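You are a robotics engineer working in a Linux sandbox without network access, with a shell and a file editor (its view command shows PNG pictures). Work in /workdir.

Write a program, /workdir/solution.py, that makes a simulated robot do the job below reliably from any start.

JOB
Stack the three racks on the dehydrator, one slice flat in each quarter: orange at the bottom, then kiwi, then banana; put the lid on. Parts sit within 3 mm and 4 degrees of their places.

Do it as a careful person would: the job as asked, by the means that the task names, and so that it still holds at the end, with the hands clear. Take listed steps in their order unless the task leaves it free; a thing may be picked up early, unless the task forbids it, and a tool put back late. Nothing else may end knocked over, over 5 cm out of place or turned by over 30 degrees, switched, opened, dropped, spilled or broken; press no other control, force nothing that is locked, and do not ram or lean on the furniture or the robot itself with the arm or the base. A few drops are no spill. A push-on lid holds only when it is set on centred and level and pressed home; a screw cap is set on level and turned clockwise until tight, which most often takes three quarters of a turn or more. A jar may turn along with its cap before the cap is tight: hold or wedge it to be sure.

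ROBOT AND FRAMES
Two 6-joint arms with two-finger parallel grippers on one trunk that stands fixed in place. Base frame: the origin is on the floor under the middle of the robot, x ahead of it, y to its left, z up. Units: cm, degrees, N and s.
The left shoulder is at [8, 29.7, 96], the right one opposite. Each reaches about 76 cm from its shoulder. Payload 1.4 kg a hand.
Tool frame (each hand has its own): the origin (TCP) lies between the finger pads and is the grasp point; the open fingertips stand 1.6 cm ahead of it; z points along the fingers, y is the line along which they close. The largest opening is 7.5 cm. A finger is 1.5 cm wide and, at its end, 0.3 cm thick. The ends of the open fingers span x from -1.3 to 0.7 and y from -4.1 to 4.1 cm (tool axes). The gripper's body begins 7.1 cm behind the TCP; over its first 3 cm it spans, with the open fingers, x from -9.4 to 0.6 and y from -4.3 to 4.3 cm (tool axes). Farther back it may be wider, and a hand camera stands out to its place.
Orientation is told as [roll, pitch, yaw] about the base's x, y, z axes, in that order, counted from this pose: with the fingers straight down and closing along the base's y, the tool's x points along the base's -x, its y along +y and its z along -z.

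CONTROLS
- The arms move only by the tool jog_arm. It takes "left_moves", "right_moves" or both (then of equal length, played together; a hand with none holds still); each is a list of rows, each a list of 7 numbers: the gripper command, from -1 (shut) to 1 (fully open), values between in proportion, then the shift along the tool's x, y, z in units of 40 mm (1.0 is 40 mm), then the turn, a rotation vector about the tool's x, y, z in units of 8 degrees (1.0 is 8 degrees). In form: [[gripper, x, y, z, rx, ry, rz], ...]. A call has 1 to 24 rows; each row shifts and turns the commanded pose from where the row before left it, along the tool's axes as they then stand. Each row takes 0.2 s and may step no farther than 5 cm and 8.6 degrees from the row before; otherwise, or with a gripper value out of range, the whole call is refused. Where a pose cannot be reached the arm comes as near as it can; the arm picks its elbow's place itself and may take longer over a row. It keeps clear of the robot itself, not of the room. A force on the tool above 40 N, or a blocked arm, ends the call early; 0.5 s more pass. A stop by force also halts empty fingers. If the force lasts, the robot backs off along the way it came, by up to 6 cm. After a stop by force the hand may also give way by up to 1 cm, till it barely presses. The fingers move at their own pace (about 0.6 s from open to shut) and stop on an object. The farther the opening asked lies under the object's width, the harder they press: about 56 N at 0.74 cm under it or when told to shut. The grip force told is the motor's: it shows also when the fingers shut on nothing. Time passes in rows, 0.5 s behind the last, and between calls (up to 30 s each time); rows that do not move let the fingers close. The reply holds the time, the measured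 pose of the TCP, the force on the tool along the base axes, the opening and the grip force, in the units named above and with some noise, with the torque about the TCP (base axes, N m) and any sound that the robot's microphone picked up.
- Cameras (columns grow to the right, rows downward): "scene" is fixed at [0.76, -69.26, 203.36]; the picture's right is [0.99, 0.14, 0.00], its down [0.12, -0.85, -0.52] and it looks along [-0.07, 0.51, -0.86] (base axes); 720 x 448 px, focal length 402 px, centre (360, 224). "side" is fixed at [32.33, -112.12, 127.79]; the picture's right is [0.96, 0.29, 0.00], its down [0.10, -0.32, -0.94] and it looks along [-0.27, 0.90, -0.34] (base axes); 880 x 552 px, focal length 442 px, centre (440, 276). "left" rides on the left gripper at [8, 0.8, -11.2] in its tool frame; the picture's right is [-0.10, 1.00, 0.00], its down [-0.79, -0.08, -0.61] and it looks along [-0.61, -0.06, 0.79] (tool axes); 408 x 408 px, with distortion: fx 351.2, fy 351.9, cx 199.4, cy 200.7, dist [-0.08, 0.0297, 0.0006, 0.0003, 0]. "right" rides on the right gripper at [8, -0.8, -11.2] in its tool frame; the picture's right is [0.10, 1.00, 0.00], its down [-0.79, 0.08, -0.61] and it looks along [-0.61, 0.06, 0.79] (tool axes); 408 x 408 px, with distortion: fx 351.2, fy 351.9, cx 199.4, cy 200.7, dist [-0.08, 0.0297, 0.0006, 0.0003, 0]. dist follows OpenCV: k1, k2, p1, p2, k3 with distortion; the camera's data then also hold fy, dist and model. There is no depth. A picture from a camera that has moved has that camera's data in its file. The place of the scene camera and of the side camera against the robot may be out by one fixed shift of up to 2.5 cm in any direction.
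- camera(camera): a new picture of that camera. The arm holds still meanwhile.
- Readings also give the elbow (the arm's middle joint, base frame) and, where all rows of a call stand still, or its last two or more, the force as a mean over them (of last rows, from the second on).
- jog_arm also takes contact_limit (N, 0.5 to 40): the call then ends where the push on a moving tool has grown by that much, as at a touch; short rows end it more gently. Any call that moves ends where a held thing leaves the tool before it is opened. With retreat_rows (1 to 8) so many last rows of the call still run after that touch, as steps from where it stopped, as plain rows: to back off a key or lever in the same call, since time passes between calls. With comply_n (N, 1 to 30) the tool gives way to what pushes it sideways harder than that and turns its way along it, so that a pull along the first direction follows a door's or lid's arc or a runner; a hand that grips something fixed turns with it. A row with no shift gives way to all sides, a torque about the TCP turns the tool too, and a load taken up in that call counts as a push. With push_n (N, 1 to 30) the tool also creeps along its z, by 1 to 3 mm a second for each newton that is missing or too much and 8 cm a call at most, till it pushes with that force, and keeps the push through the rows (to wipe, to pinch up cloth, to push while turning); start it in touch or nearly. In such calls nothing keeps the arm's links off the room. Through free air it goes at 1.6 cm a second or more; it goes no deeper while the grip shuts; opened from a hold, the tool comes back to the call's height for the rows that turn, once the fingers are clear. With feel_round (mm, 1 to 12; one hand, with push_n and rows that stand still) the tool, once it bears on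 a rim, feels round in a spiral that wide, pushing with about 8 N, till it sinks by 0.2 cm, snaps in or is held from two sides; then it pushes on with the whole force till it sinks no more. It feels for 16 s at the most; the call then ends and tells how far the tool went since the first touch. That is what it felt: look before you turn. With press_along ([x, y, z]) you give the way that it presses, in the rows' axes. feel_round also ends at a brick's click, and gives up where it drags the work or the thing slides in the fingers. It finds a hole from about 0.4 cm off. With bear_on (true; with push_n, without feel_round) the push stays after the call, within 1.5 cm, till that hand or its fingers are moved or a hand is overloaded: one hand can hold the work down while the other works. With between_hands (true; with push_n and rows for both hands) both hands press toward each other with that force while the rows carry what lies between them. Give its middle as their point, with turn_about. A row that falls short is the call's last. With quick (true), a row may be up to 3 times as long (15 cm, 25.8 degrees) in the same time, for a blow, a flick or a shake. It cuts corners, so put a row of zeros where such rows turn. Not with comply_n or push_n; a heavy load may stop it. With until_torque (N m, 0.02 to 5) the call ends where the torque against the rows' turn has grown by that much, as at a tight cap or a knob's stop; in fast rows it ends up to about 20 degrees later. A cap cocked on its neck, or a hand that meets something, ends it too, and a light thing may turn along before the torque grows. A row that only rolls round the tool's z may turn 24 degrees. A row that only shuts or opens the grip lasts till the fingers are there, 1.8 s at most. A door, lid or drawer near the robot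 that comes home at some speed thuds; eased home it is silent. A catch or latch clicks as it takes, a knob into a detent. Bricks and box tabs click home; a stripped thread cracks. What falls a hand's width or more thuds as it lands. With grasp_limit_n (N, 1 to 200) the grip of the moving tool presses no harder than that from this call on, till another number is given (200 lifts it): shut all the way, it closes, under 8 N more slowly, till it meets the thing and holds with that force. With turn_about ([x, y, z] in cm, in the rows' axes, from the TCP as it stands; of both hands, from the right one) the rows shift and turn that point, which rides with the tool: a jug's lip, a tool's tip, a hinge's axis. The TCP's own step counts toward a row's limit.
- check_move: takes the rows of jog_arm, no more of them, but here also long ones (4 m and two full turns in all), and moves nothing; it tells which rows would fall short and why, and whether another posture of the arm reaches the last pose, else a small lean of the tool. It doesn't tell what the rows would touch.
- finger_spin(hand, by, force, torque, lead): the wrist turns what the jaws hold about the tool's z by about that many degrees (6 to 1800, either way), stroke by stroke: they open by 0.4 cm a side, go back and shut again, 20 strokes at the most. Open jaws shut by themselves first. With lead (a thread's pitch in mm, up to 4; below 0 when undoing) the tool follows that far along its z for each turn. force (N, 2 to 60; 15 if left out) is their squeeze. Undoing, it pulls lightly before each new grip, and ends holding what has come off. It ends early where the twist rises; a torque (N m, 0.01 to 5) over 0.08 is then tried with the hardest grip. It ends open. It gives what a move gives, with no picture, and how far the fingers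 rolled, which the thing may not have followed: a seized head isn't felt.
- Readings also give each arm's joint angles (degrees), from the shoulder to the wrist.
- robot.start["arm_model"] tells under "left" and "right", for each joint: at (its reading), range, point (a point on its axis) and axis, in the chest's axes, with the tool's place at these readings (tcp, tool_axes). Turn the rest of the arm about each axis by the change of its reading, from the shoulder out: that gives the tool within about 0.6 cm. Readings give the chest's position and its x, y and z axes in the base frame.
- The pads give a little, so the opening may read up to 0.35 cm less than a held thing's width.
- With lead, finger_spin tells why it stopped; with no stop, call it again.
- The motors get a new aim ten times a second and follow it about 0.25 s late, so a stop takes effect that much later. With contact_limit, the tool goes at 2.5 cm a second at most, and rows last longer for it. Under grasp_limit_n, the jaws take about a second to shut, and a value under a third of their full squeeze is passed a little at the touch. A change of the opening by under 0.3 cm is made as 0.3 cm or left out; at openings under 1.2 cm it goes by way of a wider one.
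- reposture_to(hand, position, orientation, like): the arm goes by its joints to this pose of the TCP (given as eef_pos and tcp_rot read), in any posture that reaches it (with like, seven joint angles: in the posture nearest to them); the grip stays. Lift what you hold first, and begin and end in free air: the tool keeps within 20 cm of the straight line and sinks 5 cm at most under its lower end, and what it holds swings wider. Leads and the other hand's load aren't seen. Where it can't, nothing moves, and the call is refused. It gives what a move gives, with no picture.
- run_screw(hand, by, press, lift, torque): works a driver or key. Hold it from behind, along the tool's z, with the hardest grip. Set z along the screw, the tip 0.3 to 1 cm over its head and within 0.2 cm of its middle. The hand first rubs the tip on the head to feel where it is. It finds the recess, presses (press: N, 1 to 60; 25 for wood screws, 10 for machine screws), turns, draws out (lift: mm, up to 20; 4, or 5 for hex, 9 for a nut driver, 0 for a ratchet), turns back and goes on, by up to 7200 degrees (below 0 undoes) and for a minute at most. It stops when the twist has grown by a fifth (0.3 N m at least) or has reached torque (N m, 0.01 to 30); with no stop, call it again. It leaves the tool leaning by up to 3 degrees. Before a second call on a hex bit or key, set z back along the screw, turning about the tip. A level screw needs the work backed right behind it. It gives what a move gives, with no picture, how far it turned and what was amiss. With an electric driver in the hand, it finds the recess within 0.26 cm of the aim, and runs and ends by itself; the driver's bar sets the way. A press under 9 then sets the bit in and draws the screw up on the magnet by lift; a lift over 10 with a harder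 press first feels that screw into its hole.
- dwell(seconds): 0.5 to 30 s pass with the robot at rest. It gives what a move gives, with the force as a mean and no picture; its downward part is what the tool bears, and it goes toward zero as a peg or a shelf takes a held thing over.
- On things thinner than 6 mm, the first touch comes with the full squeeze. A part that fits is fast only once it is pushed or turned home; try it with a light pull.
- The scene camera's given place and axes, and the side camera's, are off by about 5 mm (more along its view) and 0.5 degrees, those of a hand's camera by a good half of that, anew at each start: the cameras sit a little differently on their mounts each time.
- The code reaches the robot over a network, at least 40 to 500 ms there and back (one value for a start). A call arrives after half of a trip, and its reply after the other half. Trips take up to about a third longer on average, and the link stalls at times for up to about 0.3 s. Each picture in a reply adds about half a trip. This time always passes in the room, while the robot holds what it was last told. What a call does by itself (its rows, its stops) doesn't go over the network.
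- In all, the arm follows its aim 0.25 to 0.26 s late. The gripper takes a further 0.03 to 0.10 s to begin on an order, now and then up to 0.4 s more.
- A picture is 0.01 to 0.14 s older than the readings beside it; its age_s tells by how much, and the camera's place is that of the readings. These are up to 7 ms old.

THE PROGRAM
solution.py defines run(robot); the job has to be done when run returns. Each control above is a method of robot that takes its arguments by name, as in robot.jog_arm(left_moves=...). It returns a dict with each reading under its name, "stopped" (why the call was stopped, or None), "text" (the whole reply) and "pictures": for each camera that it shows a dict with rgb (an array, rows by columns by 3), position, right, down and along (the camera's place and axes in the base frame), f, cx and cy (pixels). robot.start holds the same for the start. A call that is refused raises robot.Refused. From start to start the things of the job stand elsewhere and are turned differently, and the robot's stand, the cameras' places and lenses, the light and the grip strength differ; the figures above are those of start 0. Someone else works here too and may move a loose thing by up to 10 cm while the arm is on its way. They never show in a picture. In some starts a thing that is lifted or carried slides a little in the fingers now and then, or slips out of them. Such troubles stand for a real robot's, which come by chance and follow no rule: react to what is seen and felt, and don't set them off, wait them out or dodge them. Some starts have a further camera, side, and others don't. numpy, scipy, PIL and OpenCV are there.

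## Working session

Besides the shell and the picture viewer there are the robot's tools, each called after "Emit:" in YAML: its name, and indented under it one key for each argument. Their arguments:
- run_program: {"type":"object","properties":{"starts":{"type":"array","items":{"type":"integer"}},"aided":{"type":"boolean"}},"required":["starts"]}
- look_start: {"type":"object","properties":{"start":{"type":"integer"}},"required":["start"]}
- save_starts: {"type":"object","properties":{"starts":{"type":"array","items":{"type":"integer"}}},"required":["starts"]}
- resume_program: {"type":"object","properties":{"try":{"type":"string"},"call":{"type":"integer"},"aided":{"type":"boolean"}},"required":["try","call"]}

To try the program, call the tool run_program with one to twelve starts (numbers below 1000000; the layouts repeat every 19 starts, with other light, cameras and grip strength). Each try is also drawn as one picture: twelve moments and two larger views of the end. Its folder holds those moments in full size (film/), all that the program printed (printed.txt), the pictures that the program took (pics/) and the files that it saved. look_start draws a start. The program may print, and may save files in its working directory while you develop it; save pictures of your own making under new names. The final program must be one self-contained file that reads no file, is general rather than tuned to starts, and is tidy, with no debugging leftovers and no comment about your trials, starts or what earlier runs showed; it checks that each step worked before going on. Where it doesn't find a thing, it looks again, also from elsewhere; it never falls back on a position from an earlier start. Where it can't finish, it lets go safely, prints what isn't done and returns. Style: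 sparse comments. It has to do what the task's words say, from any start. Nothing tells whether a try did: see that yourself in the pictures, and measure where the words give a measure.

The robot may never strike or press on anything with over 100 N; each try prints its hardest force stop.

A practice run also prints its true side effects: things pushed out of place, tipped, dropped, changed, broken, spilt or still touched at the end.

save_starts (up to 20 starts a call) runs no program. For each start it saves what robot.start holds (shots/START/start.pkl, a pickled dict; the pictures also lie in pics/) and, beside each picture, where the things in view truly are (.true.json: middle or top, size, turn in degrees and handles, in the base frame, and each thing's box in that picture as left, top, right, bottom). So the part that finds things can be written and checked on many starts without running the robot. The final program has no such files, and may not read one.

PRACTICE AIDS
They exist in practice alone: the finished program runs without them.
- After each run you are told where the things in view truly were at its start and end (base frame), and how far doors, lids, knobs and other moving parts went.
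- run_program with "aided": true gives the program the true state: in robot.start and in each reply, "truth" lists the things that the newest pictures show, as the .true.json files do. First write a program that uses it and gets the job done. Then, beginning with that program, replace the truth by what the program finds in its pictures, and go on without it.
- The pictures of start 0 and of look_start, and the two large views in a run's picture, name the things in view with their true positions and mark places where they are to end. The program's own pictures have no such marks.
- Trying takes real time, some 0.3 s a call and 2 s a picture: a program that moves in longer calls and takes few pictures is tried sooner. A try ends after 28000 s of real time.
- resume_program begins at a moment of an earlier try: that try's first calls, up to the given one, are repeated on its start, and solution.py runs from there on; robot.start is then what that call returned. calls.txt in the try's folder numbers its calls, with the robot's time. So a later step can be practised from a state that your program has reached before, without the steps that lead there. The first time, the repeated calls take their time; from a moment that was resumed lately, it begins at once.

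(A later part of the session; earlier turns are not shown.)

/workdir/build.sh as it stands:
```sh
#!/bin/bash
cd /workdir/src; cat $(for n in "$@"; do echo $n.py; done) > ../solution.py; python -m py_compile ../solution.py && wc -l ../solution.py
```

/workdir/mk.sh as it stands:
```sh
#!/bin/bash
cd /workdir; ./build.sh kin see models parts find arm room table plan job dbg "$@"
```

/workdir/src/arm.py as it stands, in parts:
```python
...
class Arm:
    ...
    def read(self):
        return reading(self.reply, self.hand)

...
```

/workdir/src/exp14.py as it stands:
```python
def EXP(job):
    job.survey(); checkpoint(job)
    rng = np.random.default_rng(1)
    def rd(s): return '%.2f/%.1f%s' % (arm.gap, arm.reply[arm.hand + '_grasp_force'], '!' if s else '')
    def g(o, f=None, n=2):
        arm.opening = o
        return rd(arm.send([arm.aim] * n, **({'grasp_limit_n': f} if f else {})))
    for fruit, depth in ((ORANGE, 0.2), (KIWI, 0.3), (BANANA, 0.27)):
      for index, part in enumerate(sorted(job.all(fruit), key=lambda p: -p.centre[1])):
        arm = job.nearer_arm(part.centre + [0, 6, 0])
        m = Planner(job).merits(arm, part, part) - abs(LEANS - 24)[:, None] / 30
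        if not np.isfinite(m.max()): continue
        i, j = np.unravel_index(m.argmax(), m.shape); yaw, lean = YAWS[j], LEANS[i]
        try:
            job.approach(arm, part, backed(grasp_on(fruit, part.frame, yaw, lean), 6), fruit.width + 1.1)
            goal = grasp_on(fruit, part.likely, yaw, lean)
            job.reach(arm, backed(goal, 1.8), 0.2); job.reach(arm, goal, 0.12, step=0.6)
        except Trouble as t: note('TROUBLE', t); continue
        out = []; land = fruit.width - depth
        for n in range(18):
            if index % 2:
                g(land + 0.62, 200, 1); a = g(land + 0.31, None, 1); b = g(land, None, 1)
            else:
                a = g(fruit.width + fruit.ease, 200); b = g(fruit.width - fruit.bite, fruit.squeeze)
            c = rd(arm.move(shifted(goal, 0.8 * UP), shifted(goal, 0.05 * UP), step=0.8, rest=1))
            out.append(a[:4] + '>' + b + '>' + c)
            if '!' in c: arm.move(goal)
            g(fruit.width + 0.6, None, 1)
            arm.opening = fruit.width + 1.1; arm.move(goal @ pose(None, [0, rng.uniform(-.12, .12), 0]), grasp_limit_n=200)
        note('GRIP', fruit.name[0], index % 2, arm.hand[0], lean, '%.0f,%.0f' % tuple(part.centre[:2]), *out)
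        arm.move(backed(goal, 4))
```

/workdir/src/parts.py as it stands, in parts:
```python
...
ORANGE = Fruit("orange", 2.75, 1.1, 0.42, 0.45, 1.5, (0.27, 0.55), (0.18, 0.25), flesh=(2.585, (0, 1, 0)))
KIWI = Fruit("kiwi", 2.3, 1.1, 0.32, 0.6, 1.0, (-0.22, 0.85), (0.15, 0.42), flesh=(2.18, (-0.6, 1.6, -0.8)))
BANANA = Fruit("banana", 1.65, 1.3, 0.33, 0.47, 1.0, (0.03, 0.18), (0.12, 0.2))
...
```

```bash
cd /workdir && cat > g4.py <<'E'
import glob,re,sys,numpy as np
for d in sorted(glob.glob('runs/025_start*'),key=lambda d:int(d.split('start')[1])):
  for l in open(d+'/notes.txt'):
    if 'GRIP' not in l: continue
    w=l.split(); f,m=w[4],w[5]; G=w[9:]
    v=np.array([[float(x) for x in re.findall(r'[\d.]+',g)] for g in G])
    stiff=np.minimum(v[:,2],v[:,4])
    k=[i for i in range(len(v)) if np.median(stiff[i:i+4])<{'o':.5,'k':.25,'b':.45}[f] and stiff[i]<.6]
    if k and f in sys.argv[1] and np.median(stiff[k[0]:])<.6: i=k[0]; print(d[14:],f,m,w[6],w[7],i,*G[max(i-2,0):i+2])
E
python3 g4.py okb | sort -k2,3 | cut -c1-150
```

```text
1 b 0 l 24 17 3.60>2.88/2.7>2.84/2.7 3.64>3.08/0.9>3.08/0.8 3.68>3.08/0.2>3.08/0.8
15 b 0 l 24 17 3.61>3.04/1.3>3.04/0.7 3.64>2.96/1.4>2.96/0.9 3.67>3.07/0.2>2.86/0.1!
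2 b 0 l 24 14 3.62>3.05/1.5>3.05/1.3 3.65>3.07/0.8>3.07/0.9 3.67>3.07/0.3>2.14/15.8! 3.60>2.69/0.7>2.69/0.8
8 b 0 l 24 17 3.59>2.85/2.2>2.85/2.5! 3.63>2.96/1.5>2.96/0.9 3.66>3.11/0.5>3.11/0.4
1 b 1 l 24 2 3.28>2.92/1.6>2.92/2.1 3.32>3.04/0.8>3.04/1.6 3.36>2.80/6.8!>3.08/0.1 3.36>3.08/0.0>3.08/0.1
1 b 1 r 24 5 3.32>3.04/1.2>3.04/0.6 3.36>2.92/2.1!>2.96/1.8 3.36>2.80/6.3!>3.04/0.0 3.36>3.04/0.1>3.04/0.0
11 b 1 l 24 12 3.34>3.04/0.6!>3.04/1.0 3.34>2.93/1.4!>2.93/1.6 3.31>3.04/0.6!>3.04/0.4 3.34>3.08/0.2!>3.08/0.0
13 b 1 l 24 11 3.34>2.94/1.8!>2.94/2.0 3.34>2.94/1.4!>2.94/2.1 3.34>2.40/16.0>3.04/0.1 3.34>3.04/0.0>3.04/0.0
15 b 1 l 24 1 3.30>2.94/2.5>2.94/2.0 3.33>3.04/0.0>3.04/0.0 3.35>3.04/0.1>3.04/0.0
15 b 1 r 24 8 3.33>2.91/1.9!>2.91/2.7 3.33>2.94/2.0!>2.94/2.2 3.33>2.76/4.0!>3.07/0.1 3.38>3.07/0.0>3.07/0.0
16 b 1 l 24 4 3.31>3.00/0.7!>3.00/1.0 3.31>3.04/1.6!>3.04/0.8 3.34>3.08/0.1>3.08/0.1 3.34>3.08/0.1>3.08/0.0
16 b 1 r 24 5 3.34>2.93/1.5!>2.93/1.8 3.31>3.04/1.0!>3.04/1.3 3.34>3.04/0.0>3.04/0.1 3.34>3.04/0.1>3.04/0.1
17 b 1 l 24 2 3.30>3.01/1.5!>3.02/1.2 3.33>3.04/1.2!>3.04/1.0 3.34>3.02/2.9!>3.06/0.0 3.34>3.06/0.1>3.06/0.1
18 b 1 l 24 6 3.34>2.89/1.9>2.89/2.2 3.29>3.00/1.1!>3.00/1.0 3.31>3.02/0.4>3.00/0.1 3.31>3.00/0.0>3.00/0.1
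18 b 1 r 24 11 3.31>3.02/0.9!>3.02/1.5 3.33>3.04/0.9!>3.04/1.0 3.34>2.91/2.0!>2.89/0.1 3.38>3.08/0.0>3.08/0.0
2 b 1 l 24 2 3.36>2.90/1.7!>2.90/1.7 3.31>3.02/1.3!>3.02/1.3 3.34>3.02/0.2>3.02/0.0 3.34>3.02/0.1>3.02/0.1
2 b 1 l 24 6 3.31>2.93/1.9!>2.93/2.0 3.31>2.90/1.9!>2.90/2.1 3.31>3.02/0.9!>3.00/0.1 3.31>3.00/0.1>3.00/0.1
4 b 1 l 24 16 3.39>2.87/2.2>2.87/2.5 3.36>2.87/2.6>2.87/1.8 3.36>3.07/0.0>3.07/0.0 3.36>3.07/0.2>3.07/0.0
5 b 1 l 24 12 3.37>2.93/2.5!>2.95/2.2 3.35>2.93/2.5!>2.93/2.8 3.35>2.75/4.1!>3.01/0.0 3.29>3.01/0.1>3.01/0.1
5 b 1 l 24 5 3.31>2.93/2.3>2.93/2.1 3.33>2.92/2.3!>2.92/2.5 3.31>2.81/6.8!>3.01/0.0 3.29>3.01/0.1>3.01/0.0
8 b 1 l 24 1 3.29>3.03/1.3!>3.03/1.9 3.33>2.77/3.6!>3.03/0.1 3.37>3.03/0.1>3.03/0.2
8 b 1 l 24 15 3.33>2.89/1.4>2.89/2.2 3.29>3.03/1.2!>3.03/0.9 3.33>3.03/0.0>3.03/0.1 3.33>3.03/0.0>3.03/0.1
9 b 1 l 24 1 3.35>2.91/1.8!>2.92/1.9 3.31>2.98/0.1!>2.98/0.0 3.38>2.98/0.1>2.98/0.1
15 k 0 l 24 10 4.97>4.08/0.4>4.08/1.2 4.89>3.98/1.0!>3.98/0.5 4.89>4.00/0.6!>4.00/0.2 4.91>4.03/0.2>4.03/0.2
1 k 1 l 24 7 4.60>4.32/0.8!>4.32/0.8 4.60>4.32/1.1>4.32/0.7 4.64>4.32/0.0>4.32/0.0 4.64>4.32/0.1>4.32/0.1
1 k 1 r 24 5 4.64>4.16/1.5!>4.16/1.7 4.56>4.28/1.2!>4.28/0.6 4.56>4.28/0.5>4.28/0.1 4.56>4.28/0.0>4.28/0.1
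11 k 1 l 24 12 4.56>4.29/1.0!>4.29/1.4 4.60>4.14/1.3!>4.14/0.8 4.67>4.29/1.4!>4.26/0.0 4.67>4.26/0.1>4.26/0.0
11 k 1 l 24 12 4.60>4.29/0.9!>4.29/0.9 4.60>4.29/0.5>4.29/0.8! 4.60>4.26/0.0>4.29/0.8 4.60>4.29/0.3>4.29/0.8
13 k 1 l 24 12 4.59>4.30/1.1!>4.30/1.1 4.61>4.18/1.2!>4.18/1.4 4.58>4.30/0.7!>4.29/0.0 4.58>4.29/0.3>4.29/0.0
13 k 1 l 24 13 4.59>4.19/1.6>4.18/1.5 4.58>4.30/1.3>4.30/1.2 4.61>4.27/0.1!>4.30/1.7 4.61>4.32/1.6>4.30/0.9
15 k 1 l 24 1 4.55>4.29/0.8!>4.29/1.2 4.58>4.29/0.2>4.29/1.2 4.60>4.26/0.2>4.29/1.1
16 k 1 l 24 15 4.60>4.29/1.1>4.29/1.1 4.60>4.14/1.1!>4.14/1.1 4.64>4.37/0.0>4.37/0.0 4.56>4.26/0.1>4.26/0.2
16 k 1 r 24 4 4.64>4.26/0.9!>4.26/1.0 4.56>4.29/0.5!>4.29/1.1 4.60>4.29/1.6!>4.29/0.3 4.60>4.29/0.1>4.29/0.5
17 k 1 l 24 5 4.58>4.30/0.6!>4.30/1.1 4.61>4.32/1.0>4.32/1.1 4.62>4.18/0.0>4.18/0.1 4.58>4.29/0.1>4.29/0.1
17 k 1 r 24 8 4.62>4.19/1.2!>4.19/1.2 4.59>4.30/1.0!>4.30/1.2 4.61>4.30/0.0>4.30/0.1 4.61>4.30/0.0>4.30/0.1
18 k 1 l 28 1 4.64>4.16/2.1>4.16/2.1 4.58>4.39/13.3>4.31/0.0 4.62>4.31/0.1>4.31/0.0
18 k 1 r 24 6 4.58>4.29/1.0!>4.29/1.0 4.60>4.16/1.6!>4.16/1.1 4.58>4.29/0.8!>4.28/0.0 4.58>4.28/0.0>4.28/0.1
2 k 1 l 24 10 4.58>4.32/1.0>4.30/0.8 4.61>4.32/0.8>4.32/0.8 4.63>4.32/0.4>4.32/0.3 4.63>4.32/0.5>4.32/0.5
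2 k 1 l 24 11 4.61>4.32/0.8>4.32/0.5 4.63>4.32/1.0>4.32/0.6 4.63>4.32/0.0>4.32/0.1 4.63>4.32/0.2>4.32/0.0
4 k 1 l 24 12 4.64>4.21/1.6!>4.21/1.7 4.61>4.21/1.5!>4.21/1.9 4.61>4.32/0.0>4.32/0.0 4.61>4.32/0.1>4.32/0.0
5 k 1 l 24 11 4.57>4.10/1.9>4.28/0.6 4.57>4.28/0.9>4.28/0.4 4.57>4.28/1.1>4.30/0.2 4.61>4.30/0.3>4.30/0.1
5 k 1 l 24 3 4.66>4.27/0.6!>4.27/1.1 4.57>4.19/1.2!>4.19/1.6 4.61>4.34/0.0>4.34/0.1 4.64>4.41/0.0>4.23/0.9
8 k 1 l 24 2 4.59>4.22/1.1!>4.22/2.1 4.62>4.18/1.5!>4.22/1.3 4.59>4.29/0.2!>4.33/0.2 4.62>4.14/1.2!>4.14/0.9
8 k 1 l 24 8 4.55>4.29/0.8!>4.29/0.7 4.59>4.29/0.7!>4.29/0.6 4.59>4.25/0.1>4.29/0.9 4.59>4.29/0.7>4.29/0.5
9 k 1 l 24 9 4.60>4.15/1.5!>4.15/1.3 4.65>4.19/1.3!>4.19/1.5 4.59>4.34/0.1!>4.26/0.1 4.65>4.26/0.1>4.26/0.1
1 o 0 l 20 10 5.96>5.36/0.9>5.36/1.7 5.88>5.32/2.3>5.32/1.8 5.92>4.48/24.4!>5.04/0.0 5.96>5.04/0.1>5.04/0.2
11 o 0 l 24 13 5.97>5.28/2.6>5.28/2.5 5.89>5.36/1.9>5.36/2.1 5.93>5.36/1.2>5.09/0.0! 5.89>4.98/0.0>4.98/0.1
13 o 0 l 24 6 5.87>5.30/1.4>5.30/1.6 5.90>5.26/2.8>5.26/2.5 5.95>5.10/7.1>6.05/0.0! 5.92>5.10/8.8>5.07/0.0!
13 o 0 l 24 8 5.87>5.30/1.3>5.30/1.5 5.90>5.33/1.7>5.33/0.9 5.94>4.90/40.6>5.02/0.1! 5.94>5.02/0.1>5.02/0.0
15 o 0 l 36 8 5.95>5.07/9.3>5.04/0.0! 5.93>4.97/1.0>4.97/1.1 5.95>5.07/0.1>5.07/0.1 5.88>4.91/1.3>4.91/1.5
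16 o 0 l 24 5 5.93>5.36/2.2>5.36/1.5 5.93>5.36/0.8>5.36/0.8 5.97>4.60/8.7!>5.02/0.1 5.93>4.90/0.1>4.90/0.3
4 o 0 r 24 8 5.94>5.28/1.9>5.28/1.2 5.89>5.25/3.0>5.25/3.1 5.94>5.10/9.4>5.02/0.0! 5.92>5.02/0.0>5.02/0.1
5 o 0 l 20 2 5.90>5.35/1.5>5.35/1.5 5.94>5.36/1.9>5.36/0.8 5.96>5.11/8.8>5.00/0.1! 5.90>5.02/0.9>5.02/0.0
5 o 0 l 24 6 5.89>5.24/4.0>5.24/4.1 5.94>5.36/1.6>5.36/1.1 5.96>5.11/8.9>5.06/0.0! 5.90>4.93/1.8>4.93/1.4
1 o 1 l 28 2 5.56>5.28/1.9>5.28/1.7 5.60>5.32/1.6>5.32/1.0 5.60>5.28/0.1>5.28/0.0 5.56>5.28/0.0>5.28/0.1
1 o 1 r 24 8 5.68>5.28/1.4>5.28/2.1 5.60>5.32/1.1>5.32/1.3 5.60>5.28/0.0>5.28/0.0 5.56>5.28/0.1>5.28/0.0
11 o 1 l 24 1 5.59>5.32/1.1>5.32/1.0 5.62>5.28/0.0>5.28/0.0 5.59>5.28/0.1>5.28/0.1
11 o 1 l 24 12 5.55>5.28/1.7>5.28/2.4 5.59>5.32/1.2>5.32/1.1 5.62>5.28/0.1>5.28/0.1 5.59>5.28/0.0>5.28/0.0
13 o 1 l 24 8 5.62>5.18/5.7!>5.18/5.7 5.58>5.31/2.1>5.30/0.7 5.60>5.34/0.1>5.34/0.0 5.65>5.34/0.1>5.34/0.1
13 o 1 l 24 9 5.60>5.34/2.5>5.34/2.7 5.63>5.20/4.6!>5.22/5.4 5.62>5.31/0.1>5.31/0.0 5.62>5.31/0.1>5.31/0.0
15 o 1 l 24 0 5.62>5.33/0.0>5.33/0.0 5.62>5.33/0.0>5.33/0.0
15 o 1 r 24 6 5.64>5.23/5.2!>5.23/5.3 5.64>5.17/5.0>5.15/5.1 5.56>5.30/2.0>5.28/0.3 5.56>5.28/0.0>5.28/0.1
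16 o 1 l 28 15 5.66>5.28/1.8>5.28/1.3 5.59>5.32/0.7>5.32/1.9 5.62>5.28/0.1>5.28/0.2 5.59>5.28/0.0>5.28/0.1
16 o 1 r 24 5 5.62>5.21/4.9!>5.21/5.3 5.59>5.21/4.3!>5.21/4.8 5.62>5.36/1.2>5.32/0.0 5.62>5.32/0.2>5.32/0.3
17 o 1 l 36 0 5.62>5.34/0.0>5.34/0.1 5.65>5.34/0.1>5.34/0.1
18 o 1 l 40 5 5.60>5.22/5.5!>5.22/5.2 5.62>5.21/5.1!>5.21/5.3 5.60>5.30/0.1>5.30/0.0 5.60>5.30/0.0>5.30/0.0
18 o 1 r 24 4 5.59>5.34/1.9>5.34/2.2 5.62>5.21/5.0!>5.21/5.1 5.60>5.32/0.0>5.32/0.1 5.62>5.32/0.1>5.32/0.1
2 o 1 l 24 7 5.57>5.30/1.3>5.30/1.2 5.62>5.33/1.1>5.33/0.7 5.64>5.33/0.1>5.33/0.0 5.64>5.33/0.5>5.33/0.0
2 o 1 l 32 7 5.62>5.23/6.0!>5.23/5.6 5.62>5.23/5.3!>5.23/5.1 5.62>5.28/0.1>5.28/0.1 5.57>5.28/0.0>5.28/0.1
4 o 1 l 24 5 5.57>5.31/1.9>5.31/2.4 5.60>5.31/1.2>5.31/1.6 5.63>5.31/0.0>5.31/0.2 5.60>5.31/0.0>5.31/0.2
4 o 1 r 24 13 5.63>5.19/5.4>5.19/5.7 5.57>5.31/2.1>5.31/1.6 5.60>5.31/0.0>5.31/0.1 5.60>5.31/0.1>5.31/0.1
5 o 1 l 24 3 5.56>5.29/2.3>5.29/1.9 5.60>5.33/1.8>5.33/1.8 5.62>5.31/0.0>5.31/0.0 5.62>5.31/0.0>5.31/0.1
5 o 1 r 24 0 5.60>5.29/0.0!>5.29/0.0 5.60>5.29/0.0>5.29/0.0
8 o 1 l 24 2 5.59>5.33/2.7>5.33/3.1 5.62>5.22/5.6!>5.22/5.6 5.62>5.25/0.1!>5.25/0.1 5.66>5.25/0.0>5.25/0.0
8 o 1 l 24 3 5.62>5.22/4.8!>5.22/5.0 5.62>5.22/5.1!>5.22/5.6 5.59>5.33/0.1>5.33/0.1 5.62>5.33/0.1>5.33/0.1
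9 o 1 l 24 1 5.56>5.30/1.5>5.30/1.4 5.60>5.32/0.0>5.32/0.1 5.62>5.32/0.0>5.32/0.1
9 o 1 l 24 9 5.62>5.20/4.3!>5.20/4.2 5.60>5.21/4.4!>5.21/4.1 5.62>5.30/0.1>5.30/0.1 5.62>5.30/0.1>5.30/0.0
```

```bash
cd /workdir && grep -h 'GRIP' runs/020*/notes.txt | grep '2.70/14' | cut -d' ' -f5-; cat > g5.py <<'E'
import glob,re,sys,numpy as np,collections
import matplotlib; matplotlib.use('Agg')
E
python3 -c "import matplotlib" 2>&1 | tail -1
cat > g5.py <<'E'
import glob,re,sys,numpy as np,collections
R=collections.defaultdict(list)
for d in sorted(glob.glob('runs/025_start*')):
  for l in open(d+'/notes.txt'):
    if 'GRIP' not in l: continue
    w=l.split(); f,m=w[4],w[5]; G=w[9:]
    v=np.array([[float(x) for x in re.findall(r'[\d.]+',g)] for g in G])
    for i,x in enumerate(v):
        R[f,m].append(x)
        if max(x[2],x[4])>6 or np.median(np.maximum(v[i:i+3,2],v[i:i+3,4]))<.3: break
for f in 'okb':
    A=np.array(R[f,'0']); print(f,len(A))
    for lo in np.arange(A[:,0].min(),A[:,0].max()+.001,.02):
        B=A[(A[:,0]>lo-.005)&(A[:,0]<lo+.015)]
        c=collections.defaultdict(list)
        for x in B: c[round(round((x[0]-x[3])/.04)*.04,2)].append(x[4])
        print('  %.2f'%lo,' '.join('%.2f:%d(%.1f)'%(k,len(c[k]),np.median(c[k])) for k in sorted(c)))
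E
python3 g5.py
```

```text
b l 3.60 0 3.60>3.02/1.9 up77.2 3.62>3.04/1.1 3.54>2.90/1.9 3.60>3.02/1.4 3.62>3.07/1.1 3.57>2.99/1.4 3.60>2.87/2.6 3.57>2.90/3.0 3.60>2.87/3.6 3.57>2.99/1.5 3.60>2.70/14.5>2.58/6.0 3.60>2.93/1.4 3.62>3.04/0.6 3.65>3.07/0.7
ModuleNotFoundError: No module named 'matplotlib'
o 285
  5.85 0.52:3(2.5)
  5.87 0.52:8(3.0) 0.56:18(2.4) 0.60:11(4.0) 0.64:13(3.8) 0.92:1(4.4)
  5.89 0.52:5(1.6) 0.56:27(2.2) 0.60:2(1.6) 0.64:26(3.5) 0.68:1(2.1) 0.80:2(4.5)
  5.91 0.56:14(1.9) 0.60:3(1.5) 0.64:8(3.3) 0.68:4(3.0) 0.80:1(4.5) 0.88:1(0.0) 0.92:1(4.5) 0.96:1(4.0)
  5.93 0.56:28(1.6) 0.60:6(1.1) 0.64:15(3.2) 0.68:2(2.3) 0.80:1(4.9) 0.84:1(0.0) 0.92:1(0.0)
  5.95 -0.08:1(0.0) 0.56:22(1.2) 0.60:8(1.4) 0.64:11(2.6) 0.68:5(2.6) 0.76:1(4.5) 0.80:2(5.0) 0.84:1(19.6) 0.92:3(0.0) 0.96:1(0.1)
  5.97 0.56:9(1.3) 0.64:2(2.7) 0.68:12(2.5) 0.80:1(5.9) 0.84:1(6.3) 0.96:1(0.1)
k 401
  4.86 0.56:17(1.1) 0.60:3(0.8) 0.68:1(1.6) 0.72:1(1.9) 0.76:3(1.5) 0.80:3(2.3) 0.92:1(2.6)
  4.88 0.48:1(0.5) 0.56:16(1.1) 0.60:18(1.2) 0.76:9(1.7) 0.80:1(1.7) 0.88:1(0.2) 0.92:1(0.5) 1.04:1(3.2)
  4.90 0.56:35(0.8) 0.60:30(0.9) 0.76:10(1.8) 0.80:5(2.2) 0.88:7(0.9) 0.92:1(0.1) 0.96:3(0.8) 1.00:2(2.6) 1.08:2(3.0)
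  4.92 0.56:10(0.9) 0.60:40(0.9) 0.64:1(1.4) 0.68:6(0.8) 0.76:9(1.9) 0.80:4(1.6) 0.88:1(3.2) 0.92:1(2.3) 1.00:1(2.5)
  4.94 0.56:15(0.9) 0.60:18(0.9) 0.64:1(1.2) 0.68:6(1.1) 0.76:6(2.0) 0.80:4(1.8) 0.84:1(1.7) 0.88:2(0.6) 0.92:2(0.2) 0.96:2(2.0) 1.00:3(1.0) 1.04:1(3.0) 1.08:1(2.9) 1.12:1(1.1) 1.24:2(3.2) 1.60:1(5.8)
  4.96 0.56:1(0.9) 0.60:44(0.9) 0.68:13(1.1) 0.72:1(0.9) 0.76:1(1.7) 0.80:7(1.7) 0.88:1(1.2) 0.96:2(2.6) 1.04:2(2.9)
  4.98 0.56:1(0.8) 0.60:9(0.7) 0.68:2(1.1) 0.72:1(1.0) 0.76:2(1.9) 0.80:1(1.3) 1.08:1(3.2) 1.12:1(2.9)
b 411
  3.56 0.56:8(1.4) 0.72:3(2.9)
  3.58 0.36:1(1.7) 0.56:33(1.4) 0.60:2(1.4) 0.72:7(3.1) 0.76:3(3.7) 0.80:1(3.7)
  3.60 0.56:34(1.3) 0.60:33(1.4) 0.64:2(1.2) 0.68:1(1.2) 0.72:6(2.7) 0.76:4(2.4) 0.80:1(3.0)
  3.62 0.56:33(1.3) 0.60:18(1.4) 0.64:1(2.0) 0.68:3(1.3) 0.72:7(2.3) 0.76:6(2.9) 0.80:1(3.1)
  3.64 0.56:35(1.2) 0.60:43(1.1) 0.64:5(1.0) 0.68:5(1.2) 0.72:4(3.0) 0.76:4(2.5) 0.80:1(2.7)
  3.66 0.56:24(1.1) 0.60:24(0.9) 0.64:5(1.4) 0.68:8(1.6) 0.76:6(2.8) 0.80:1(0.1) 1.52:1(15.8)
  3.68 0.56:1(1.8) 0.60:23(1.0) 0.68:9(1.7) 0.76:2(2.1) 0.80:1(2.6) 1.00:1(4.0)
```

```bash
cd /workdir && ls runs | grep '^021'; cat runs/021*/notes.txt | head -12 | cut -c1-260; python3 - <<'E'
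import glob,re,numpy as np
# left-out threshold from run 022: requested change vs whether made
P=[]
for d in glob.glob('runs/022_start*'):
  for l in open(d+'/notes.txt'):
    if 'GRIP' not in l: continue
    w=l.split(); ask={'o':5.5,'k':4.6,'b':3.3}[w[4]]-float(w[5])+.09
    for g in w[8:]:
        if g[:2]=='up': continue
        v=[float(x) for x in re.findall(r'[\d.]+',g)]; P.append((round(v[0]-ask,2),v[0]-v[1]>.1))
for c in sorted({p[0] for p in P}): print(c,sum(p[1] for p in P if p[0]==c),'/',sum(1 for p in P if p[0]==c),end=' | ')
print()
import collections
R=collections.defaultdict(list)
for d in sorted(glob.glob('runs/025_start*')):
  for l in open(d+'/notes.txt'):
    if 'GRIP' not in l: continue
    w=l.split(); f,m=w[4],w[5]; G=w[9:]
    v=np.array([[float(x) for x in re.findall(r'[\d.]+',g)] for g in G])
    for i,x in enumerate(v):
        dent=np.median(np.maximum(v[i:i+4,2],v[i:i+4,4]))<.3 and x[4]<.35
        R[f,m].append((*x,dent,'!' in G[i]))
        if dent: break
for f in 'okb':
    A=np.array(R[f,'1']); print(f,len(A))
    for lo in sorted(set(A[:,0])):
        B=A[A[:,0]==lo]; c=collections.Counter('dent' if x[5] else '%.2f%s'%(round((x[0]-x[3])/.04)*.04,'!'*int(x[6])) for x in B)
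        print('  %.2f'%lo,' '.join('%s:%d'%(k,c[k]) for k in sorted(c)))
E
```

```text
021_start9
[0 0 p-1] mount left 0.46 [ 0.1   0.09 -0.16]
[0 0 p-1] mount right 0.79 [-0.22  0.04  0.14]
[28 38 p-1] 200 (3.65, 3.45, 3.15) 
    3.71>3.41>3.09 3.71>3.41>3.09 3.71>3.41>3.09 3.71>3.41>3.09 3.71>3.41>3.09 3.71>3.41>3.09 3.71>3.41>3.09
[56 76 p-1] 200 (3.65, 3.4, 3.1) 
    3.71>3.41>3.09 3.71>3.41>3.09 3.71>3.41>3.09 3.71>3.41>3.09 3.71>3.41>3.09 3.71>3.41>3.09 3.71>3.41>3.09
[84 114 p-1] 200 (3.65, 3.35, 3.05) 
    3.71>3.41>3.09 3.71>3.41>3.09 3.71>3.41>3.09 3.71>3.41>3.09 3.71>3.41>3.09 3.71>3.41>3.09 3.71>3.41>3.09
[154 206 p-1] 200 (3.65, 3.55, 3.5, 3.48, 3.46, 3.25, 3.2, 3.18, 3.16) 
    3.71>3.71>3.41>3.41>3.41>3.41>3.09>3.09>3.09 3.71>3.71>3.41>3.41>3.41>3.41>3.09>3.09>3.09 3.71>3.71>3.41>3.41>3.41>3.41>3.09>3.09>3.09 3.71>3.71>3.41>3.41>3.41>3.41>3.09>3.09>3.09 3.71>3.71>3.41>3.41>3.41>3.41>3.09>3.09>3.09 3.71>3.71>3.41>3.41>3.41>3.41>3
[175 236 p-1] 200 (3.65, 3.1) 
    3.71>3.09 3.71>3.09 3.71>3.09 3.71>3.09 3.71>3.09 3.71>3.09 3.71>3.09
0.15 0 / 4 | 0.16 0 / 17 | 0.17 9 / 46 | 0.18 13 / 28 | 0.19 7 / 16 | 0.2 13 / 13 | 0.21 5 / 5 | 0.22 14 / 14 | 0.23 13 / 13 | 0.24 15 / 15 | 0.25 10 / 10 | 0.26 7 / 7 | 0.27 7 / 7 | 
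o 166
  5.55 0.28:4
  5.56 0.24:1 0.24!:1 0.28:2 dent:1
  5.57 0.28:6 0.28!:5
  5.58 0.24:1 0.28:1
  5.59 0.24:3 0.28:10 0.28!:2 0.32:1 0.36!:5 dent:1
  5.60 0.24:4 0.28:13 0.36:1 0.36!:3 0.40:1 0.40!:4 dent:8
  5.62 0.28:2 0.36!:2 0.40:2 0.40!:20 0.44:7 0.44!:5 dent:11
  5.63 0.40!:7 0.44:8 0.44!:3 0.48:1 dent:1
  5.64 0.40!:6 0.44!:4 0.48:2 dent:1
  5.65 0.36:1 0.44:1
  5.66 0.36:1 0.36!:2
  5.68 0.40:1
k 296
  4.55 0.24:1 0.24!:2
  4.56 0.24!:1 0.28:2 0.28!:7 0.36:1 dent:1
  4.57 0.28:6 0.32:1 0.36!:1 0.44:1
  4.58 0.24:1 0.24!:2 0.28:19 0.28!:16 0.32:1 0.36:1 0.36!:2 0.40!:1 0.44:1 0.44!:3 dent:3
  4.59 0.24!:1 0.28:15 0.28!:7 0.32:1 0.36!:1 0.40:1 0.40!:1 0.44:1 0.44!:2 0.48:1 dent:2
  4.60 0.28:2 0.28!:2 0.32:32 0.32!:11 0.36:1 0.36!:1 0.40!:8 0.44:1 0.44!:8 0.48!:1
  4.61 0.28:9 0.28!:2 0.32:2 0.32!:2 0.36:1 0.36!:1 0.40!:6 0.44:1 0.44!:11 0.48!:1 dent:3
  4.62 0.32:3 0.40!:3 0.44!:4 0.48:1 0.48!:1 dent:1
  4.63 0.28:1 0.32:3 0.36:2 0.36!:1 0.40!:2 0.44!:2 0.48:2 0.48!:1 0.52:1 dent:3
  4.64 0.20:1 0.32:1 0.32!:1 0.36!:5 0.40:2 0.40!:4 0.44!:5 0.48:4 0.48!:5 0.52:3 0.52!:4 dent:2
  4.65 0.36!:2 0.44!:1 0.48:1
  4.66 0.36!:3 0.40:2 0.40!:3
  4.67 0.36!:1 0.40!:1 dent:1
b 199
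  3.28 0.36:1
  3.29 0.28!:10 0.44:1
  3.30 0.28!:2 0.36:1 0.36!:1
  3.31 0.28:3 0.28!:22 0.32:1 0.32!:3 0.36:1 0.36!:8 0.40!:7 dent:4
  3.32 0.28:3
  3.33 0.28:2 0.28!:8 0.32!:3 0.36!:2 0.40:2 0.40!:10 0.44:2 0.44!:3 dent:4
  3.34 0.28!:2 0.36!:3 0.40:4 0.40!:20 0.44:1 0.44!:16 dent:7
  3.35 0.40!:3 0.44!:5 dent:1
  3.36 0.40!:4 0.44!:7 0.48:1 0.48!:1 dent:3
  3.37 0.36!:1 0.40!:1 0.44!:3 0.48:1
  3.38 0.36!:4 0.44!:3 0.48!:2
  3.39 0.36!:1 0.52:1
```

```bash
cd /workdir && python3 - <<'E'
s=open('src/exp14.py').read()
s=s.replace("((ORANGE, 0.2), (KIWI, 0.3), (BANANA, 0.27))","((ORANGE, 0.07), (KIWI, 0.0), (BANANA, 0.03))")
s=s.replace("for n in range(18):","for n in range(12 if fruit is KIWI else 22):")
s=s.replace("g(land + 0.62, 200, 1); a = g(land + 0.31, None, 1); b = g(land, None, 1)","a = g(fruit.width + depth, 200, 1); b = g(arm.gap - 0.21, None, 1)")
s=s.replace("a = g(fruit.width + fruit.ease, 200); b = g(fruit.width - fruit.bite, fruit.squeeze)","a = g(fruit.width + min(fruit.ease, .37), 200); b = g(2.0, 1.0)")
open('src/exp15.py','w').write(s)
E
./mk.sh exp15
```

```text
2073 ../solution.py
```

Emit:
run_program:
  starts: [1,2,5,8,11,13,15,16]
  aided: true

```text
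start 1: the program ran to its end; ended at 1790 s after 1267 calls; force stops 0; side effects: dry orange1 broken; picture: runs/026_start1/film.png
truly, at the start (base frame, cm): dehydrator base middle [50.6, 27.7, 78.2], turned -89.0 degrees; drying rack middle [48.6, 51.5, 76.0], turned -94.0 degrees; orange slice middle [56.1, 9.2, 75.0], turned 87.0 degrees; orange slice middle [55.8, 1.8, 75.0], turned 137.0 degrees; orange slice middle [55.4, -5.6, 75.0], turned -173.0 degrees; orange slice middle [55.0, -13.0, 75.0], turned -123.0 degrees; drying rack middle [72.8, 58.5, 76.0], turned -177.0 degrees; kiwi slice middle [49.1, 9.6, 75.0], turned 87.0 degrees; kiwi slice middle [48.8, 2.2, 75.0], turned 137.0 degrees; kiwi slice middle [48.4, -5.2, 75.0], turned -173.0 degrees; kiwi slice middle [48.0, -12.6, 75.0], turned -123.0 degrees; drying rack middle [49.1, 74.2, 76.0], turned -15.0 degrees; banana slice middle [43.2, 9.9, 75.1], turned 87.0 degrees; banana slice middle [42.8, 2.5, 75.1], turned 137.0 degrees; banana slice middle [42.4, -4.9, 75.1], turned -173.0 degrees; banana slice middle [42.0, -12.3, 75.1], turned -123.0 degrees
truly, at the end (base frame, cm): dehydrator base middle [50.6, 27.7, 78.2], turned -89.0 degrees; drying rack middle [48.6, 51.5, 76.0], turned -94.0 degrees; orange slice middle [55.7, 10.2, 75.0], turned 89.0 degrees; orange slice middle [54.7, 2.5, 75.0], turned 138.0 degrees; orange slice middle [55.2, -5.4, 75.0], turned -173.0 degrees; orange slice middle [54.8, -13.4, 75.0], turned -126.0 degrees; drying rack middle [72.8, 58.5, 76.0], turned -177.0 degrees; kiwi slice middle [49.1, 10.1, 75.0], turned 88.0 degrees; kiwi slice middle [48.5, 2.4, 75.0], turned 139.0 degrees; kiwi slice middle [47.9, -4.9, 75.0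], turned -173.0 degrees; kiwi slice middle [48.0, -12.7, 75.0], turned -124.0 degrees; drying rack middle [49.1, 74.2, 76.0], turned -15.0 degrees; banana slice middle [43.4, 9.9, 75.1], turned 88.0 degrees; banana slice middle [42.4, 2.8, 75.1], turned 137.0 degrees; banana slice middle [42.6, -4.9, 75.1], turned -172.0 degrees; banana slice middle [41.7, -12.6, 75.1], turned -124.0 degrees

start 2: the program ran to its end; ended at 1545 s after 1260 calls; force stops 0; side effects: dry banana3 broken; picture: runs/026_start2/film.png
truly, at the start (base frame, cm): dehydrator base middle [38.4, 40.6, 78.2], turned -48.0 degrees; drying rack middle [21.3, 57.2, 76.0], turned -62.0 degrees; orange slice middle [50.5, 27.2, 75.0], turned 122.0 degrees; orange slice middle [54.4, 20.9, 75.0], turned 172.0 degrees; orange slice middle [58.3, 14.6, 75.0], turned -138.0 degrees; orange slice middle [62.1, 8.3, 75.0], turned -88.0 degrees; drying rack middle [40.4, 68.1, 76.0], turned 39.0 degrees; kiwi slice middle [44.6, 23.5, 75.0], turned 122.0 degrees; kiwi slice middle [48.4, 17.2, 75.0], turned 172.0 degrees; kiwi slice middle [52.3, 10.9, 75.0], turned -138.0 degrees; kiwi slice middle [56.2, 4.6, 75.0], turned -88.0 degrees; drying rack middle [10.2, 79.5, 76.0], turned 106.0 degrees; banana slice middle [39.4, 20.4, 75.1], turned 122.0 degrees; banana slice middle [43.3, 14.1, 75.1], turned 172.0 degrees; banana slice middle [47.2, 7.8, 75.1], turned -138.0 degrees; banana slice middle [51.1, 1.5, 75.1], turned -88.0 degrees
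truly, at the end (base frame, cm): dehydrator base middle [38.4, 40.6, 78.2], turned -48.0 degrees; drying rack middle [21.3, 57.2, 76.0], turned -62.0 degrees; orange slice middle [50.1, 27.3, 75.0], turned 122.0 degrees; orange slice middle [53.4, 21.3, 75.0], turned 172.0 degrees; orange slice middle [57.2, 14.9, 75.0], turned -139.0 degrees; orange slice middle [61.2, 8.6, 75.0], turned -88.0 degrees; drying rack middle [40.4, 68.1, 76.0], turned 39.0 degrees; kiwi slice middle [44.4, 23.7, 75.0], turned 122.0 degrees; kiwi slice middle [48.7, 17.3, 75.0], turned 168.0 degrees; kiwi slice middle [51.7, 10.9, 75.0], turned -138.0 degrees; kiwi slice middle [56.0, 4.5, 75.0], turned -89.0 degrees; drying rack middle [10.2, 79.5, 76.0], turned 106.0 degrees; banana slice middle [39.0, 20.5, 75.1], turned 120.0 degrees; banana slice middle [42.5, 14.4, 75.1], turned 171.0 degrees; banana slice middle [47.0, 7.8, 75.1], turned -141.0 degrees; banana slice middle [50.8, 1.6, 75.1], turned -89.0 degrees

start 5: the program ran to its end; ended at 1617 s after 1258 calls; force stops 0; side effects: none; picture: runs/026_start5/film.png
truly, at the start (base frame, cm): dehydrator base middle [44.5, 38.1, 78.2], turned -112.0 degrees; drying rack middle [46.8, 61.3, 76.0], turned -99.0 degrees; orange slice middle [45.8, 20.4, 75.0], turned 79.0 degrees; orange slice middle [44.4, 13.2, 75.0], turned 129.0 degrees; orange slice middle [43.0, 5.9, 75.0], turned 179.0 degrees; orange slice middle [50.8, -6.6, 74.5], turned 113.0 degrees; drying rack middle [70.3, 64.1, 76.0], turned 12.0 degrees; kiwi slice middle [38.9, 21.8, 75.0], turned 79.0 degrees; kiwi slice middle [37.5, 14.5, 75.0], turned 129.0 degrees; kiwi slice middle [36.1, 7.2, 75.0], turned 179.0 degrees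; kiwi slice middle [34.7, 0.0, 75.0], turned -131.0 degrees; drying rack middle [48.8, 84.8, 76.0], turned -169.0 degrees; banana slice middle [33.1, 22.9, 75.1], turned 79.0 degrees; banana slice middle [31.7, 15.6, 75.1], turned 129.0 degrees; banana slice middle [30.2, 8.4, 75.1], turned 179.0 degrees; banana slice middle [28.8, 1.1, 75.1], turned -131.0 degrees
truly, at the end (base frame, cm): dehydrator base middle [44.5, 38.1, 78.2], turned -112.0 degrees; drying rack middle [46.8, 61.3, 76.0], turned -99.0 degrees; orange slice middle [45.8, 20.2, 75.0], turned 78.0 degrees; orange slice middle [43.8, 13.6, 75.0], turned 130.0 degrees; orange slice middle [42.4, 6.7, 75.0], turned 175.0 degrees; orange slice middle [50.2, -6.8, 74.5], turned 113.0 degrees; drying rack middle [70.3, 64.1, 76.0], turned 12.0 degrees; kiwi slice middle [38.9, 21.6, 75.0], turned 74.0 degrees; kiwi slice middle [37.1, 14.6, 75.0], turned 130.0 degrees; kiwi slice middle [36.0, 7.5, 75.0], turned -179.0 degrees; kiwi slice middle [34.7, 0.1, 75.0], turned -129.0 degrees; drying rack middle [48.8, 84.8, 76.0], turned -169.0 degrees; banana slice middle [32.1, 23.0, 75.1], turned 79.0 degrees; banana slice middle [30.8, 16.1, 75.1], turned 131.0 degrees; banana slice middle [30.3, 8.5, 75.1], turned 180.0 degrees; banana slice middle [28.5, 1.6, 75.1], turned -131.0 degrees

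start 8: the program ran to its end; ended at 1640 s after 1153 calls; force stops 0; side effects: none; picture: runs/026_start8/film.png
truly, at the start (base frame, cm): dehydrator base middle [40.3, 38.2, 78.2], turned -96.0 degrees; drying rack middle [42.1, 60.9, 76.0], turned -106.0 degrees; orange slice middle [47.8, 19.5, 75.0], turned 83.0 degrees; orange slice middle [46.9, 12.2, 75.0], turned 133.0 degrees; orange slice middle [46.0, 4.9, 75.0], turned -177.0 degrees; orange slice middle [45.1, -2.5, 75.0], turned -127.0 degrees; drying rack middle [64.8, 57.6, 76.0], turned -105.0 degrees; kiwi slice middle [40.8, 20.4, 75.0], turned 83.0 degrees; kiwi slice middle [39.9, 13.1, 75.0], turned 133.0 degrees; kiwi slice middle [39.0, 5.7, 75.0], turned -177.0 degrees; kiwi slice middle [38.1, -1.6, 75.0], turned -127.0 degrees; drying rack middle [52.8, 88.7, 76.0], turned 146.0 degrees; banana slice middle [34.9, 21.1, 75.1], turned 83.0 degrees; banana slice middle [34.0, 13.8, 75.1], turned 133.0 degrees; banana slice middle [31.2, 8.8, 75.1], turned -100.0 degrees; banana slice middle [32.2, -0.9, 75.1], turned -127.0 degrees
truly, at the end (base frame, cm): dehydrator base middle [40.3, 38.2, 78.2], turned -96.0 degrees; drying rack middle [42.1, 60.9, 76.0], turned -106.0 degrees; orange slice middle [47.8, 19.5, 75.0], turned 81.0 degrees; orange slice middle [46.6, 12.5, 75.0], turned 134.0 degrees; orange slice middle [45.4, 5.4, 75.0], turned -175.0 degrees; orange slice middle [45.1, -2.3, 75.0], turned -128.0 degrees; drying rack middle [64.8, 57.6, 76.0], turned -105.0 degrees; kiwi slice middle [40.9, 20.3, 75.0], turned 82.0 degrees; kiwi slice middle [39.6, 13.3, 75.0], turned 133.0 degrees; kiwi slice middle [38.9, 5.8, 75.0], turned -177.0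 degrees; kiwi slice middle [38.1, -1.5, 75.0], turned -129.0 degrees; drying rack middle [52.8, 88.7, 76.0], turned 146.0 degrees; banana slice middle [34.1, 21.5, 75.1], turned 81.0 degrees; banana slice middle [33.6, 14.2, 75.1], turned 132.0 degrees; banana slice middle [31.2, 8.8, 75.1], turned -100.0 degrees; banana slice middle [32.1, -0.8, 75.1], turned -129.0 degrees

start 11: the program ran to its end; ended at 1465 s after 1143 calls; force stops 1, the hardest at 43 N; side effects: none; picture: runs/026_start11/film.png
truly, at the start (base frame, cm): dehydrator base middle [35.7, 37.0, 78.2], turned -103.0 degrees; drying rack middle [35.6, 61.0, 76.0], turned -93.0 degrees; orange slice middle [39.1, 20.3, 75.0], turned 83.0 degrees; orange slice middle [38.2, 12.9, 75.0], turned 133.0 degrees; orange slice middle [37.3, 5.6, 75.0], turned -177.0 degrees; orange slice middle [36.4, -1.8, 75.0], turned -127.0 degrees; drying rack middle [59.7, 62.8, 76.0], turned -81.0 degrees; kiwi slice middle [32.1, 21.1, 75.0], turned 83.0 degrees; kiwi slice middle [31.2, 13.8, 75.0], turned 133.0 degrees; kiwi slice middle [30.3, 6.4, 75.0], turned -177.0 degrees; kiwi slice middle [29.4, -0.9, 75.0], turned -127.0 degrees; drying rack middle [39.6, 82.0, 76.0], turned -4.0 degrees; banana slice middle [24.5, 20.7, 75.1], turned -177.0 degrees; banana slice middle [25.3, 14.5, 75.1], turned 133.0 degrees; banana slice middle [24.4, 7.2, 75.1], turned -177.0 degrees; banana slice middle [23.5, -0.2, 75.1], turned -127.0 degrees
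truly, at the end (base frame, cm): dehydrator base middle [41.3, 36.1, 78.2], turned -102.0 degrees; drying rack middle [35.6, 61.0, 76.0], turned -93.0 degrees; orange slice middle [38.5, 19.8, 75.0], turned 82.0 degrees; orange slice middle [37.3, 13.2, 75.0], turned 132.0 degrees; orange slice middle [37.1, 5.8, 75.0], turned -176.0 degrees; orange slice middle [36.0, -1.4, 75.0], turned -128.0 degrees; drying rack middle [59.7, 62.8, 76.0], turned -81.0 degrees; kiwi slice middle [32.0, 21.2, 75.0], turned 83.0 degrees; kiwi slice middle [30.9, 13.9, 75.0], turned 134.0 degrees; kiwi slice middle [30.1, 6.7, 75.0], turned -177.0 degrees; kiwi slice middle [29.4, -0.9, 75.0], turned -129.0 degrees; drying rack middle [39.6, 82.0, 76.0], turned -4.0 degrees; banana slice middle [24.5, 20.7, 75.1], turned -177.0 degrees; banana slice middle [25.9, 13.9, 75.1], turned 134.0 degrees; banana slice middle [24.8, 6.6, 75.1], turned -175.0 degrees; banana slice middle [23.5, -1.0, 75.1], turned -126.0 degrees

start 13: the program ran to its end; ended at 1561 s after 1251 calls; force stops 0; side effects: none; picture: runs/026_start13/film.png
truly, at the start (base frame, cm): dehydrator base middle [40.8, 37.3, 78.2], turned -99.0 degrees; drying rack middle [41.0, 58.1, 76.0], turned -92.0 degrees; orange slice middle [46.7, 19.7, 75.0], turned 85.0 degrees; orange slice middle [46.1, 12.3, 75.0], turned 135.0 degrees; orange slice middle [45.4, 4.9, 75.0], turned -175.0 degrees; orange slice middle [46.2, -3.6, 75.0], turned -155.0 degrees; drying rack middle [63.2, 63.6, 76.0], turned -99.0 degrees; kiwi slice middle [39.7, 20.3, 75.0], turned 85.0 degrees; kiwi slice middle [39.1, 12.9, 75.0], turned 135.0 degrees; kiwi slice middle [38.5, 5.6, 75.0], turned -175.0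 degrees; kiwi slice middle [37.8, -1.8, 75.0], turned -125.0 degrees; drying rack middle [43.6, 78.7, 76.0], turned -94.0 degrees; banana slice middle [33.8, 20.8, 75.1], turned 85.0 degrees; banana slice middle [33.1, 13.4, 75.1], turned 135.0 degrees; banana slice middle [32.5, 6.1, 75.1], turned -175.0 degrees; banana slice middle [31.9, -1.3, 75.1], turned -125.0 degrees
truly, at the end (base frame, cm): dehydrator base middle [40.8, 37.3, 78.2], turned -99.0 degrees; drying rack middle [41.0, 58.1, 76.0], turned -92.0 degrees; orange slice middle [47.2, 18.7, 75.0], turned 84.0 degrees; orange slice middle [46.2, 11.9, 75.0], turned 135.0 degrees; orange slice middle [45.3, 4.4, 75.0], turned -176.0 degrees; orange slice middle [46.1, -3.7, 75.0], turned -155.0 degrees; drying rack middle [63.2, 63.6, 76.0], turned -99.0 degrees; kiwi slice middle [40.3, 19.3, 75.0], turned 84.0 degrees; kiwi slice middle [39.2, 12.2, 75.0], turned 135.0 degrees; kiwi slice middle [38.8, 4.7, 75.0], turned 176.0 degrees; kiwi slice middle [38.4, -3.1, 75.0], turned -126.0 degrees; drying rack middle [43.6, 78.7, 76.0], turned -94.0 degrees; banana slice middle [33.4, 20.4, 75.1], turned 82.0 degrees; banana slice middle [33.1, 13.0, 75.1], turned 134.0 degrees; banana slice middle [32.1, 5.8, 75.1], turned -178.0 degrees; banana slice middle [32.1, -2.4, 75.1], turned -125.0 degrees

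start 15: the program ran to its end; ended at 1910 s after 1260 calls; force stops 0; side effects: dry banana3 broken; dry banana4 broken; picture: runs/026_start15/film.png
truly, at the start (base frame, cm): dehydrator base middle [52.0, 30.3, 78.2], turned -96.0 degrees; drying rack middle [50.4, 51.8, 76.0], turned -96.0 degrees; orange slice middle [55.0, 12.2, 75.0], turned 89.0 degrees; orange slice middle [54.9, 4.8, 75.0], turned 139.0 degrees; orange slice middle [54.8, -2.6, 75.0], turned -171.0 degrees; orange slice middle [54.7, -10.0, 75.0], turned -121.0 degrees; drying rack middle [71.6, 53.1, 76.0], turned -99.0 degrees; kiwi slice middle [48.0, 12.3, 75.0], turned 89.0 degrees; kiwi slice middle [47.9, 4.9, 75.0], turned 139.0 degrees; kiwi slice middle [47.8, -2.5, 75.0], turned -171.0 degrees; kiwi slice middle [47.7, -9.9, 75.0], turned -121.0 degrees; drying rack middle [50.4, 72.3, 76.0], turned -90.0 degrees; banana slice middle [40.7, 11.2, 75.1], turned 47.0 degrees; banana slice middle [41.9, 5.0, 75.1], turned 139.0 degrees; banana slice middle [41.8, -2.4, 75.1], turned -171.0 degrees; banana slice middle [41.7, -9.8, 75.1], turned -121.0 degrees
truly, at the end (base frame, cm): dehydrator base middle [52.0, 30.3, 78.2], turned -96.0 degrees; drying rack middle [50.4, 51.8, 76.0], turned -96.0 degrees; orange slice middle [54.8, 12.6, 75.0], turned 91.0 degrees; orange slice middle [54.1, 5.4, 75.0], turned 140.0 degrees; orange slice middle [53.4, -1.5, 75.0], turned -175.0 degrees; orange slice middle [54.6, -10.2, 75.0], turned -122.0 degrees; drying rack middle [71.6, 53.1, 76.0], turned -99.0 degrees; kiwi slice middle [48.2, 12.1, 75.0], turned 91.0 degrees; kiwi slice middle [47.4, 5.2, 75.0], turned 139.0 degrees; kiwi slice middle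 [47.1, -2.2, 75.0], turned -172.0 degrees; kiwi slice middle [47.5, -10.3, 75.0], turned -119.0 degrees; drying rack middle [50.4, 72.3, 76.0], turned -90.0 degrees; banana slice middle [41.0, 11.0, 75.1], turned 46.0 degrees; banana slice middle [41.5, 5.2, 75.1], turned 139.0 degrees; banana slice middle [41.5, -2.1, 75.1], turned -176.0 degrees; banana slice middle [41.6, -10.1, 75.1], turned -122.0 degrees

start 16: the program ran to its end; ended at 1722 s after 1266 calls; force stops 0; side effects: dry banana3 broken; picture: runs/026_start16/film.png
truly, at the start (base frame, cm): dehydrator base middle [49.5, 29.9, 78.2], turned 88.0 degrees; drying rack middle [47.9, 50.4, 76.0], turned -90.0 degrees; orange slice middle [56.0, 14.1, 75.0], turned 92.0 degrees; orange slice middle [56.2, 6.8, 75.0], turned 142.0 degrees; orange slice middle [56.4, -0.6, 75.0], turned -168.0 degrees; orange slice middle [56.7, -8.0, 75.0], turned -118.0 degrees; drying rack middle [69.6, 56.5, 76.0], turned -86.0 degrees; kiwi slice middle [49.0, 13.9, 75.0], turned 92.0 degrees; kiwi slice middle [49.2, 6.5, 75.0], turned 142.0 degrees; kiwi slice middle [49.4, -0.9, 75.0], turned -168.0 degrees; kiwi slice middle [49.7, -8.3, 75.0], turned -118.0 degrees; drying rack middle [48.3, 75.8, 76.0], turned -87.0 degrees; banana slice middle [40.9, 12.5, 75.1], turned -148.0 degrees; banana slice middle [43.2, 6.3, 75.1], turned 142.0 degrees; banana slice middle [43.4, -1.1, 75.1], turned -168.0 degrees; banana slice middle [43.4, -6.2, 75.1], turned 176.0 degrees
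truly, at the end (base frame, cm): dehydrator base middle [49.5, 29.9, 78.2], turned 88.0 degrees; drying rack middle [47.9, 50.4, 76.0], turned -90.0 degrees; orange slice middle [55.8, 14.1, 75.0], turned 88.0 degrees; orange slice middle [55.4, 7.2, 75.0], turned 141.0 degrees; orange slice middle [55.9, -0.3, 75.0], turned -167.0 degrees; orange slice middle [56.5, -8.2, 75.0], turned -118.0 degrees; drying rack middle [69.6, 56.5, 76.0], turned -86.0 degrees; kiwi slice middle [49.1, 13.4, 75.0], turned 100.0 degrees; kiwi slice middle [49.2, 6.5, 75.0], turned 140.0 degrees; kiwi slice middle [49.6, -0.9, 75.0], turned -163.0 degrees; kiwi slice middle [49.4, -8.4, 75.0], turned -119.0 degrees; drying rack middle [48.3, 75.8, 76.0], turned -87.0 degrees; banana slice middle [40.8, 12.6, 75.1], turned -146.0 degrees; banana slice middle [43.3, 6.3, 75.1], turned 139.0 degrees; banana slice middle [43.2, -1.0, 75.1], turned -168.0 degrees; banana slice middle [42.9, -6.6, 75.1], turned 176.0 degrees
```

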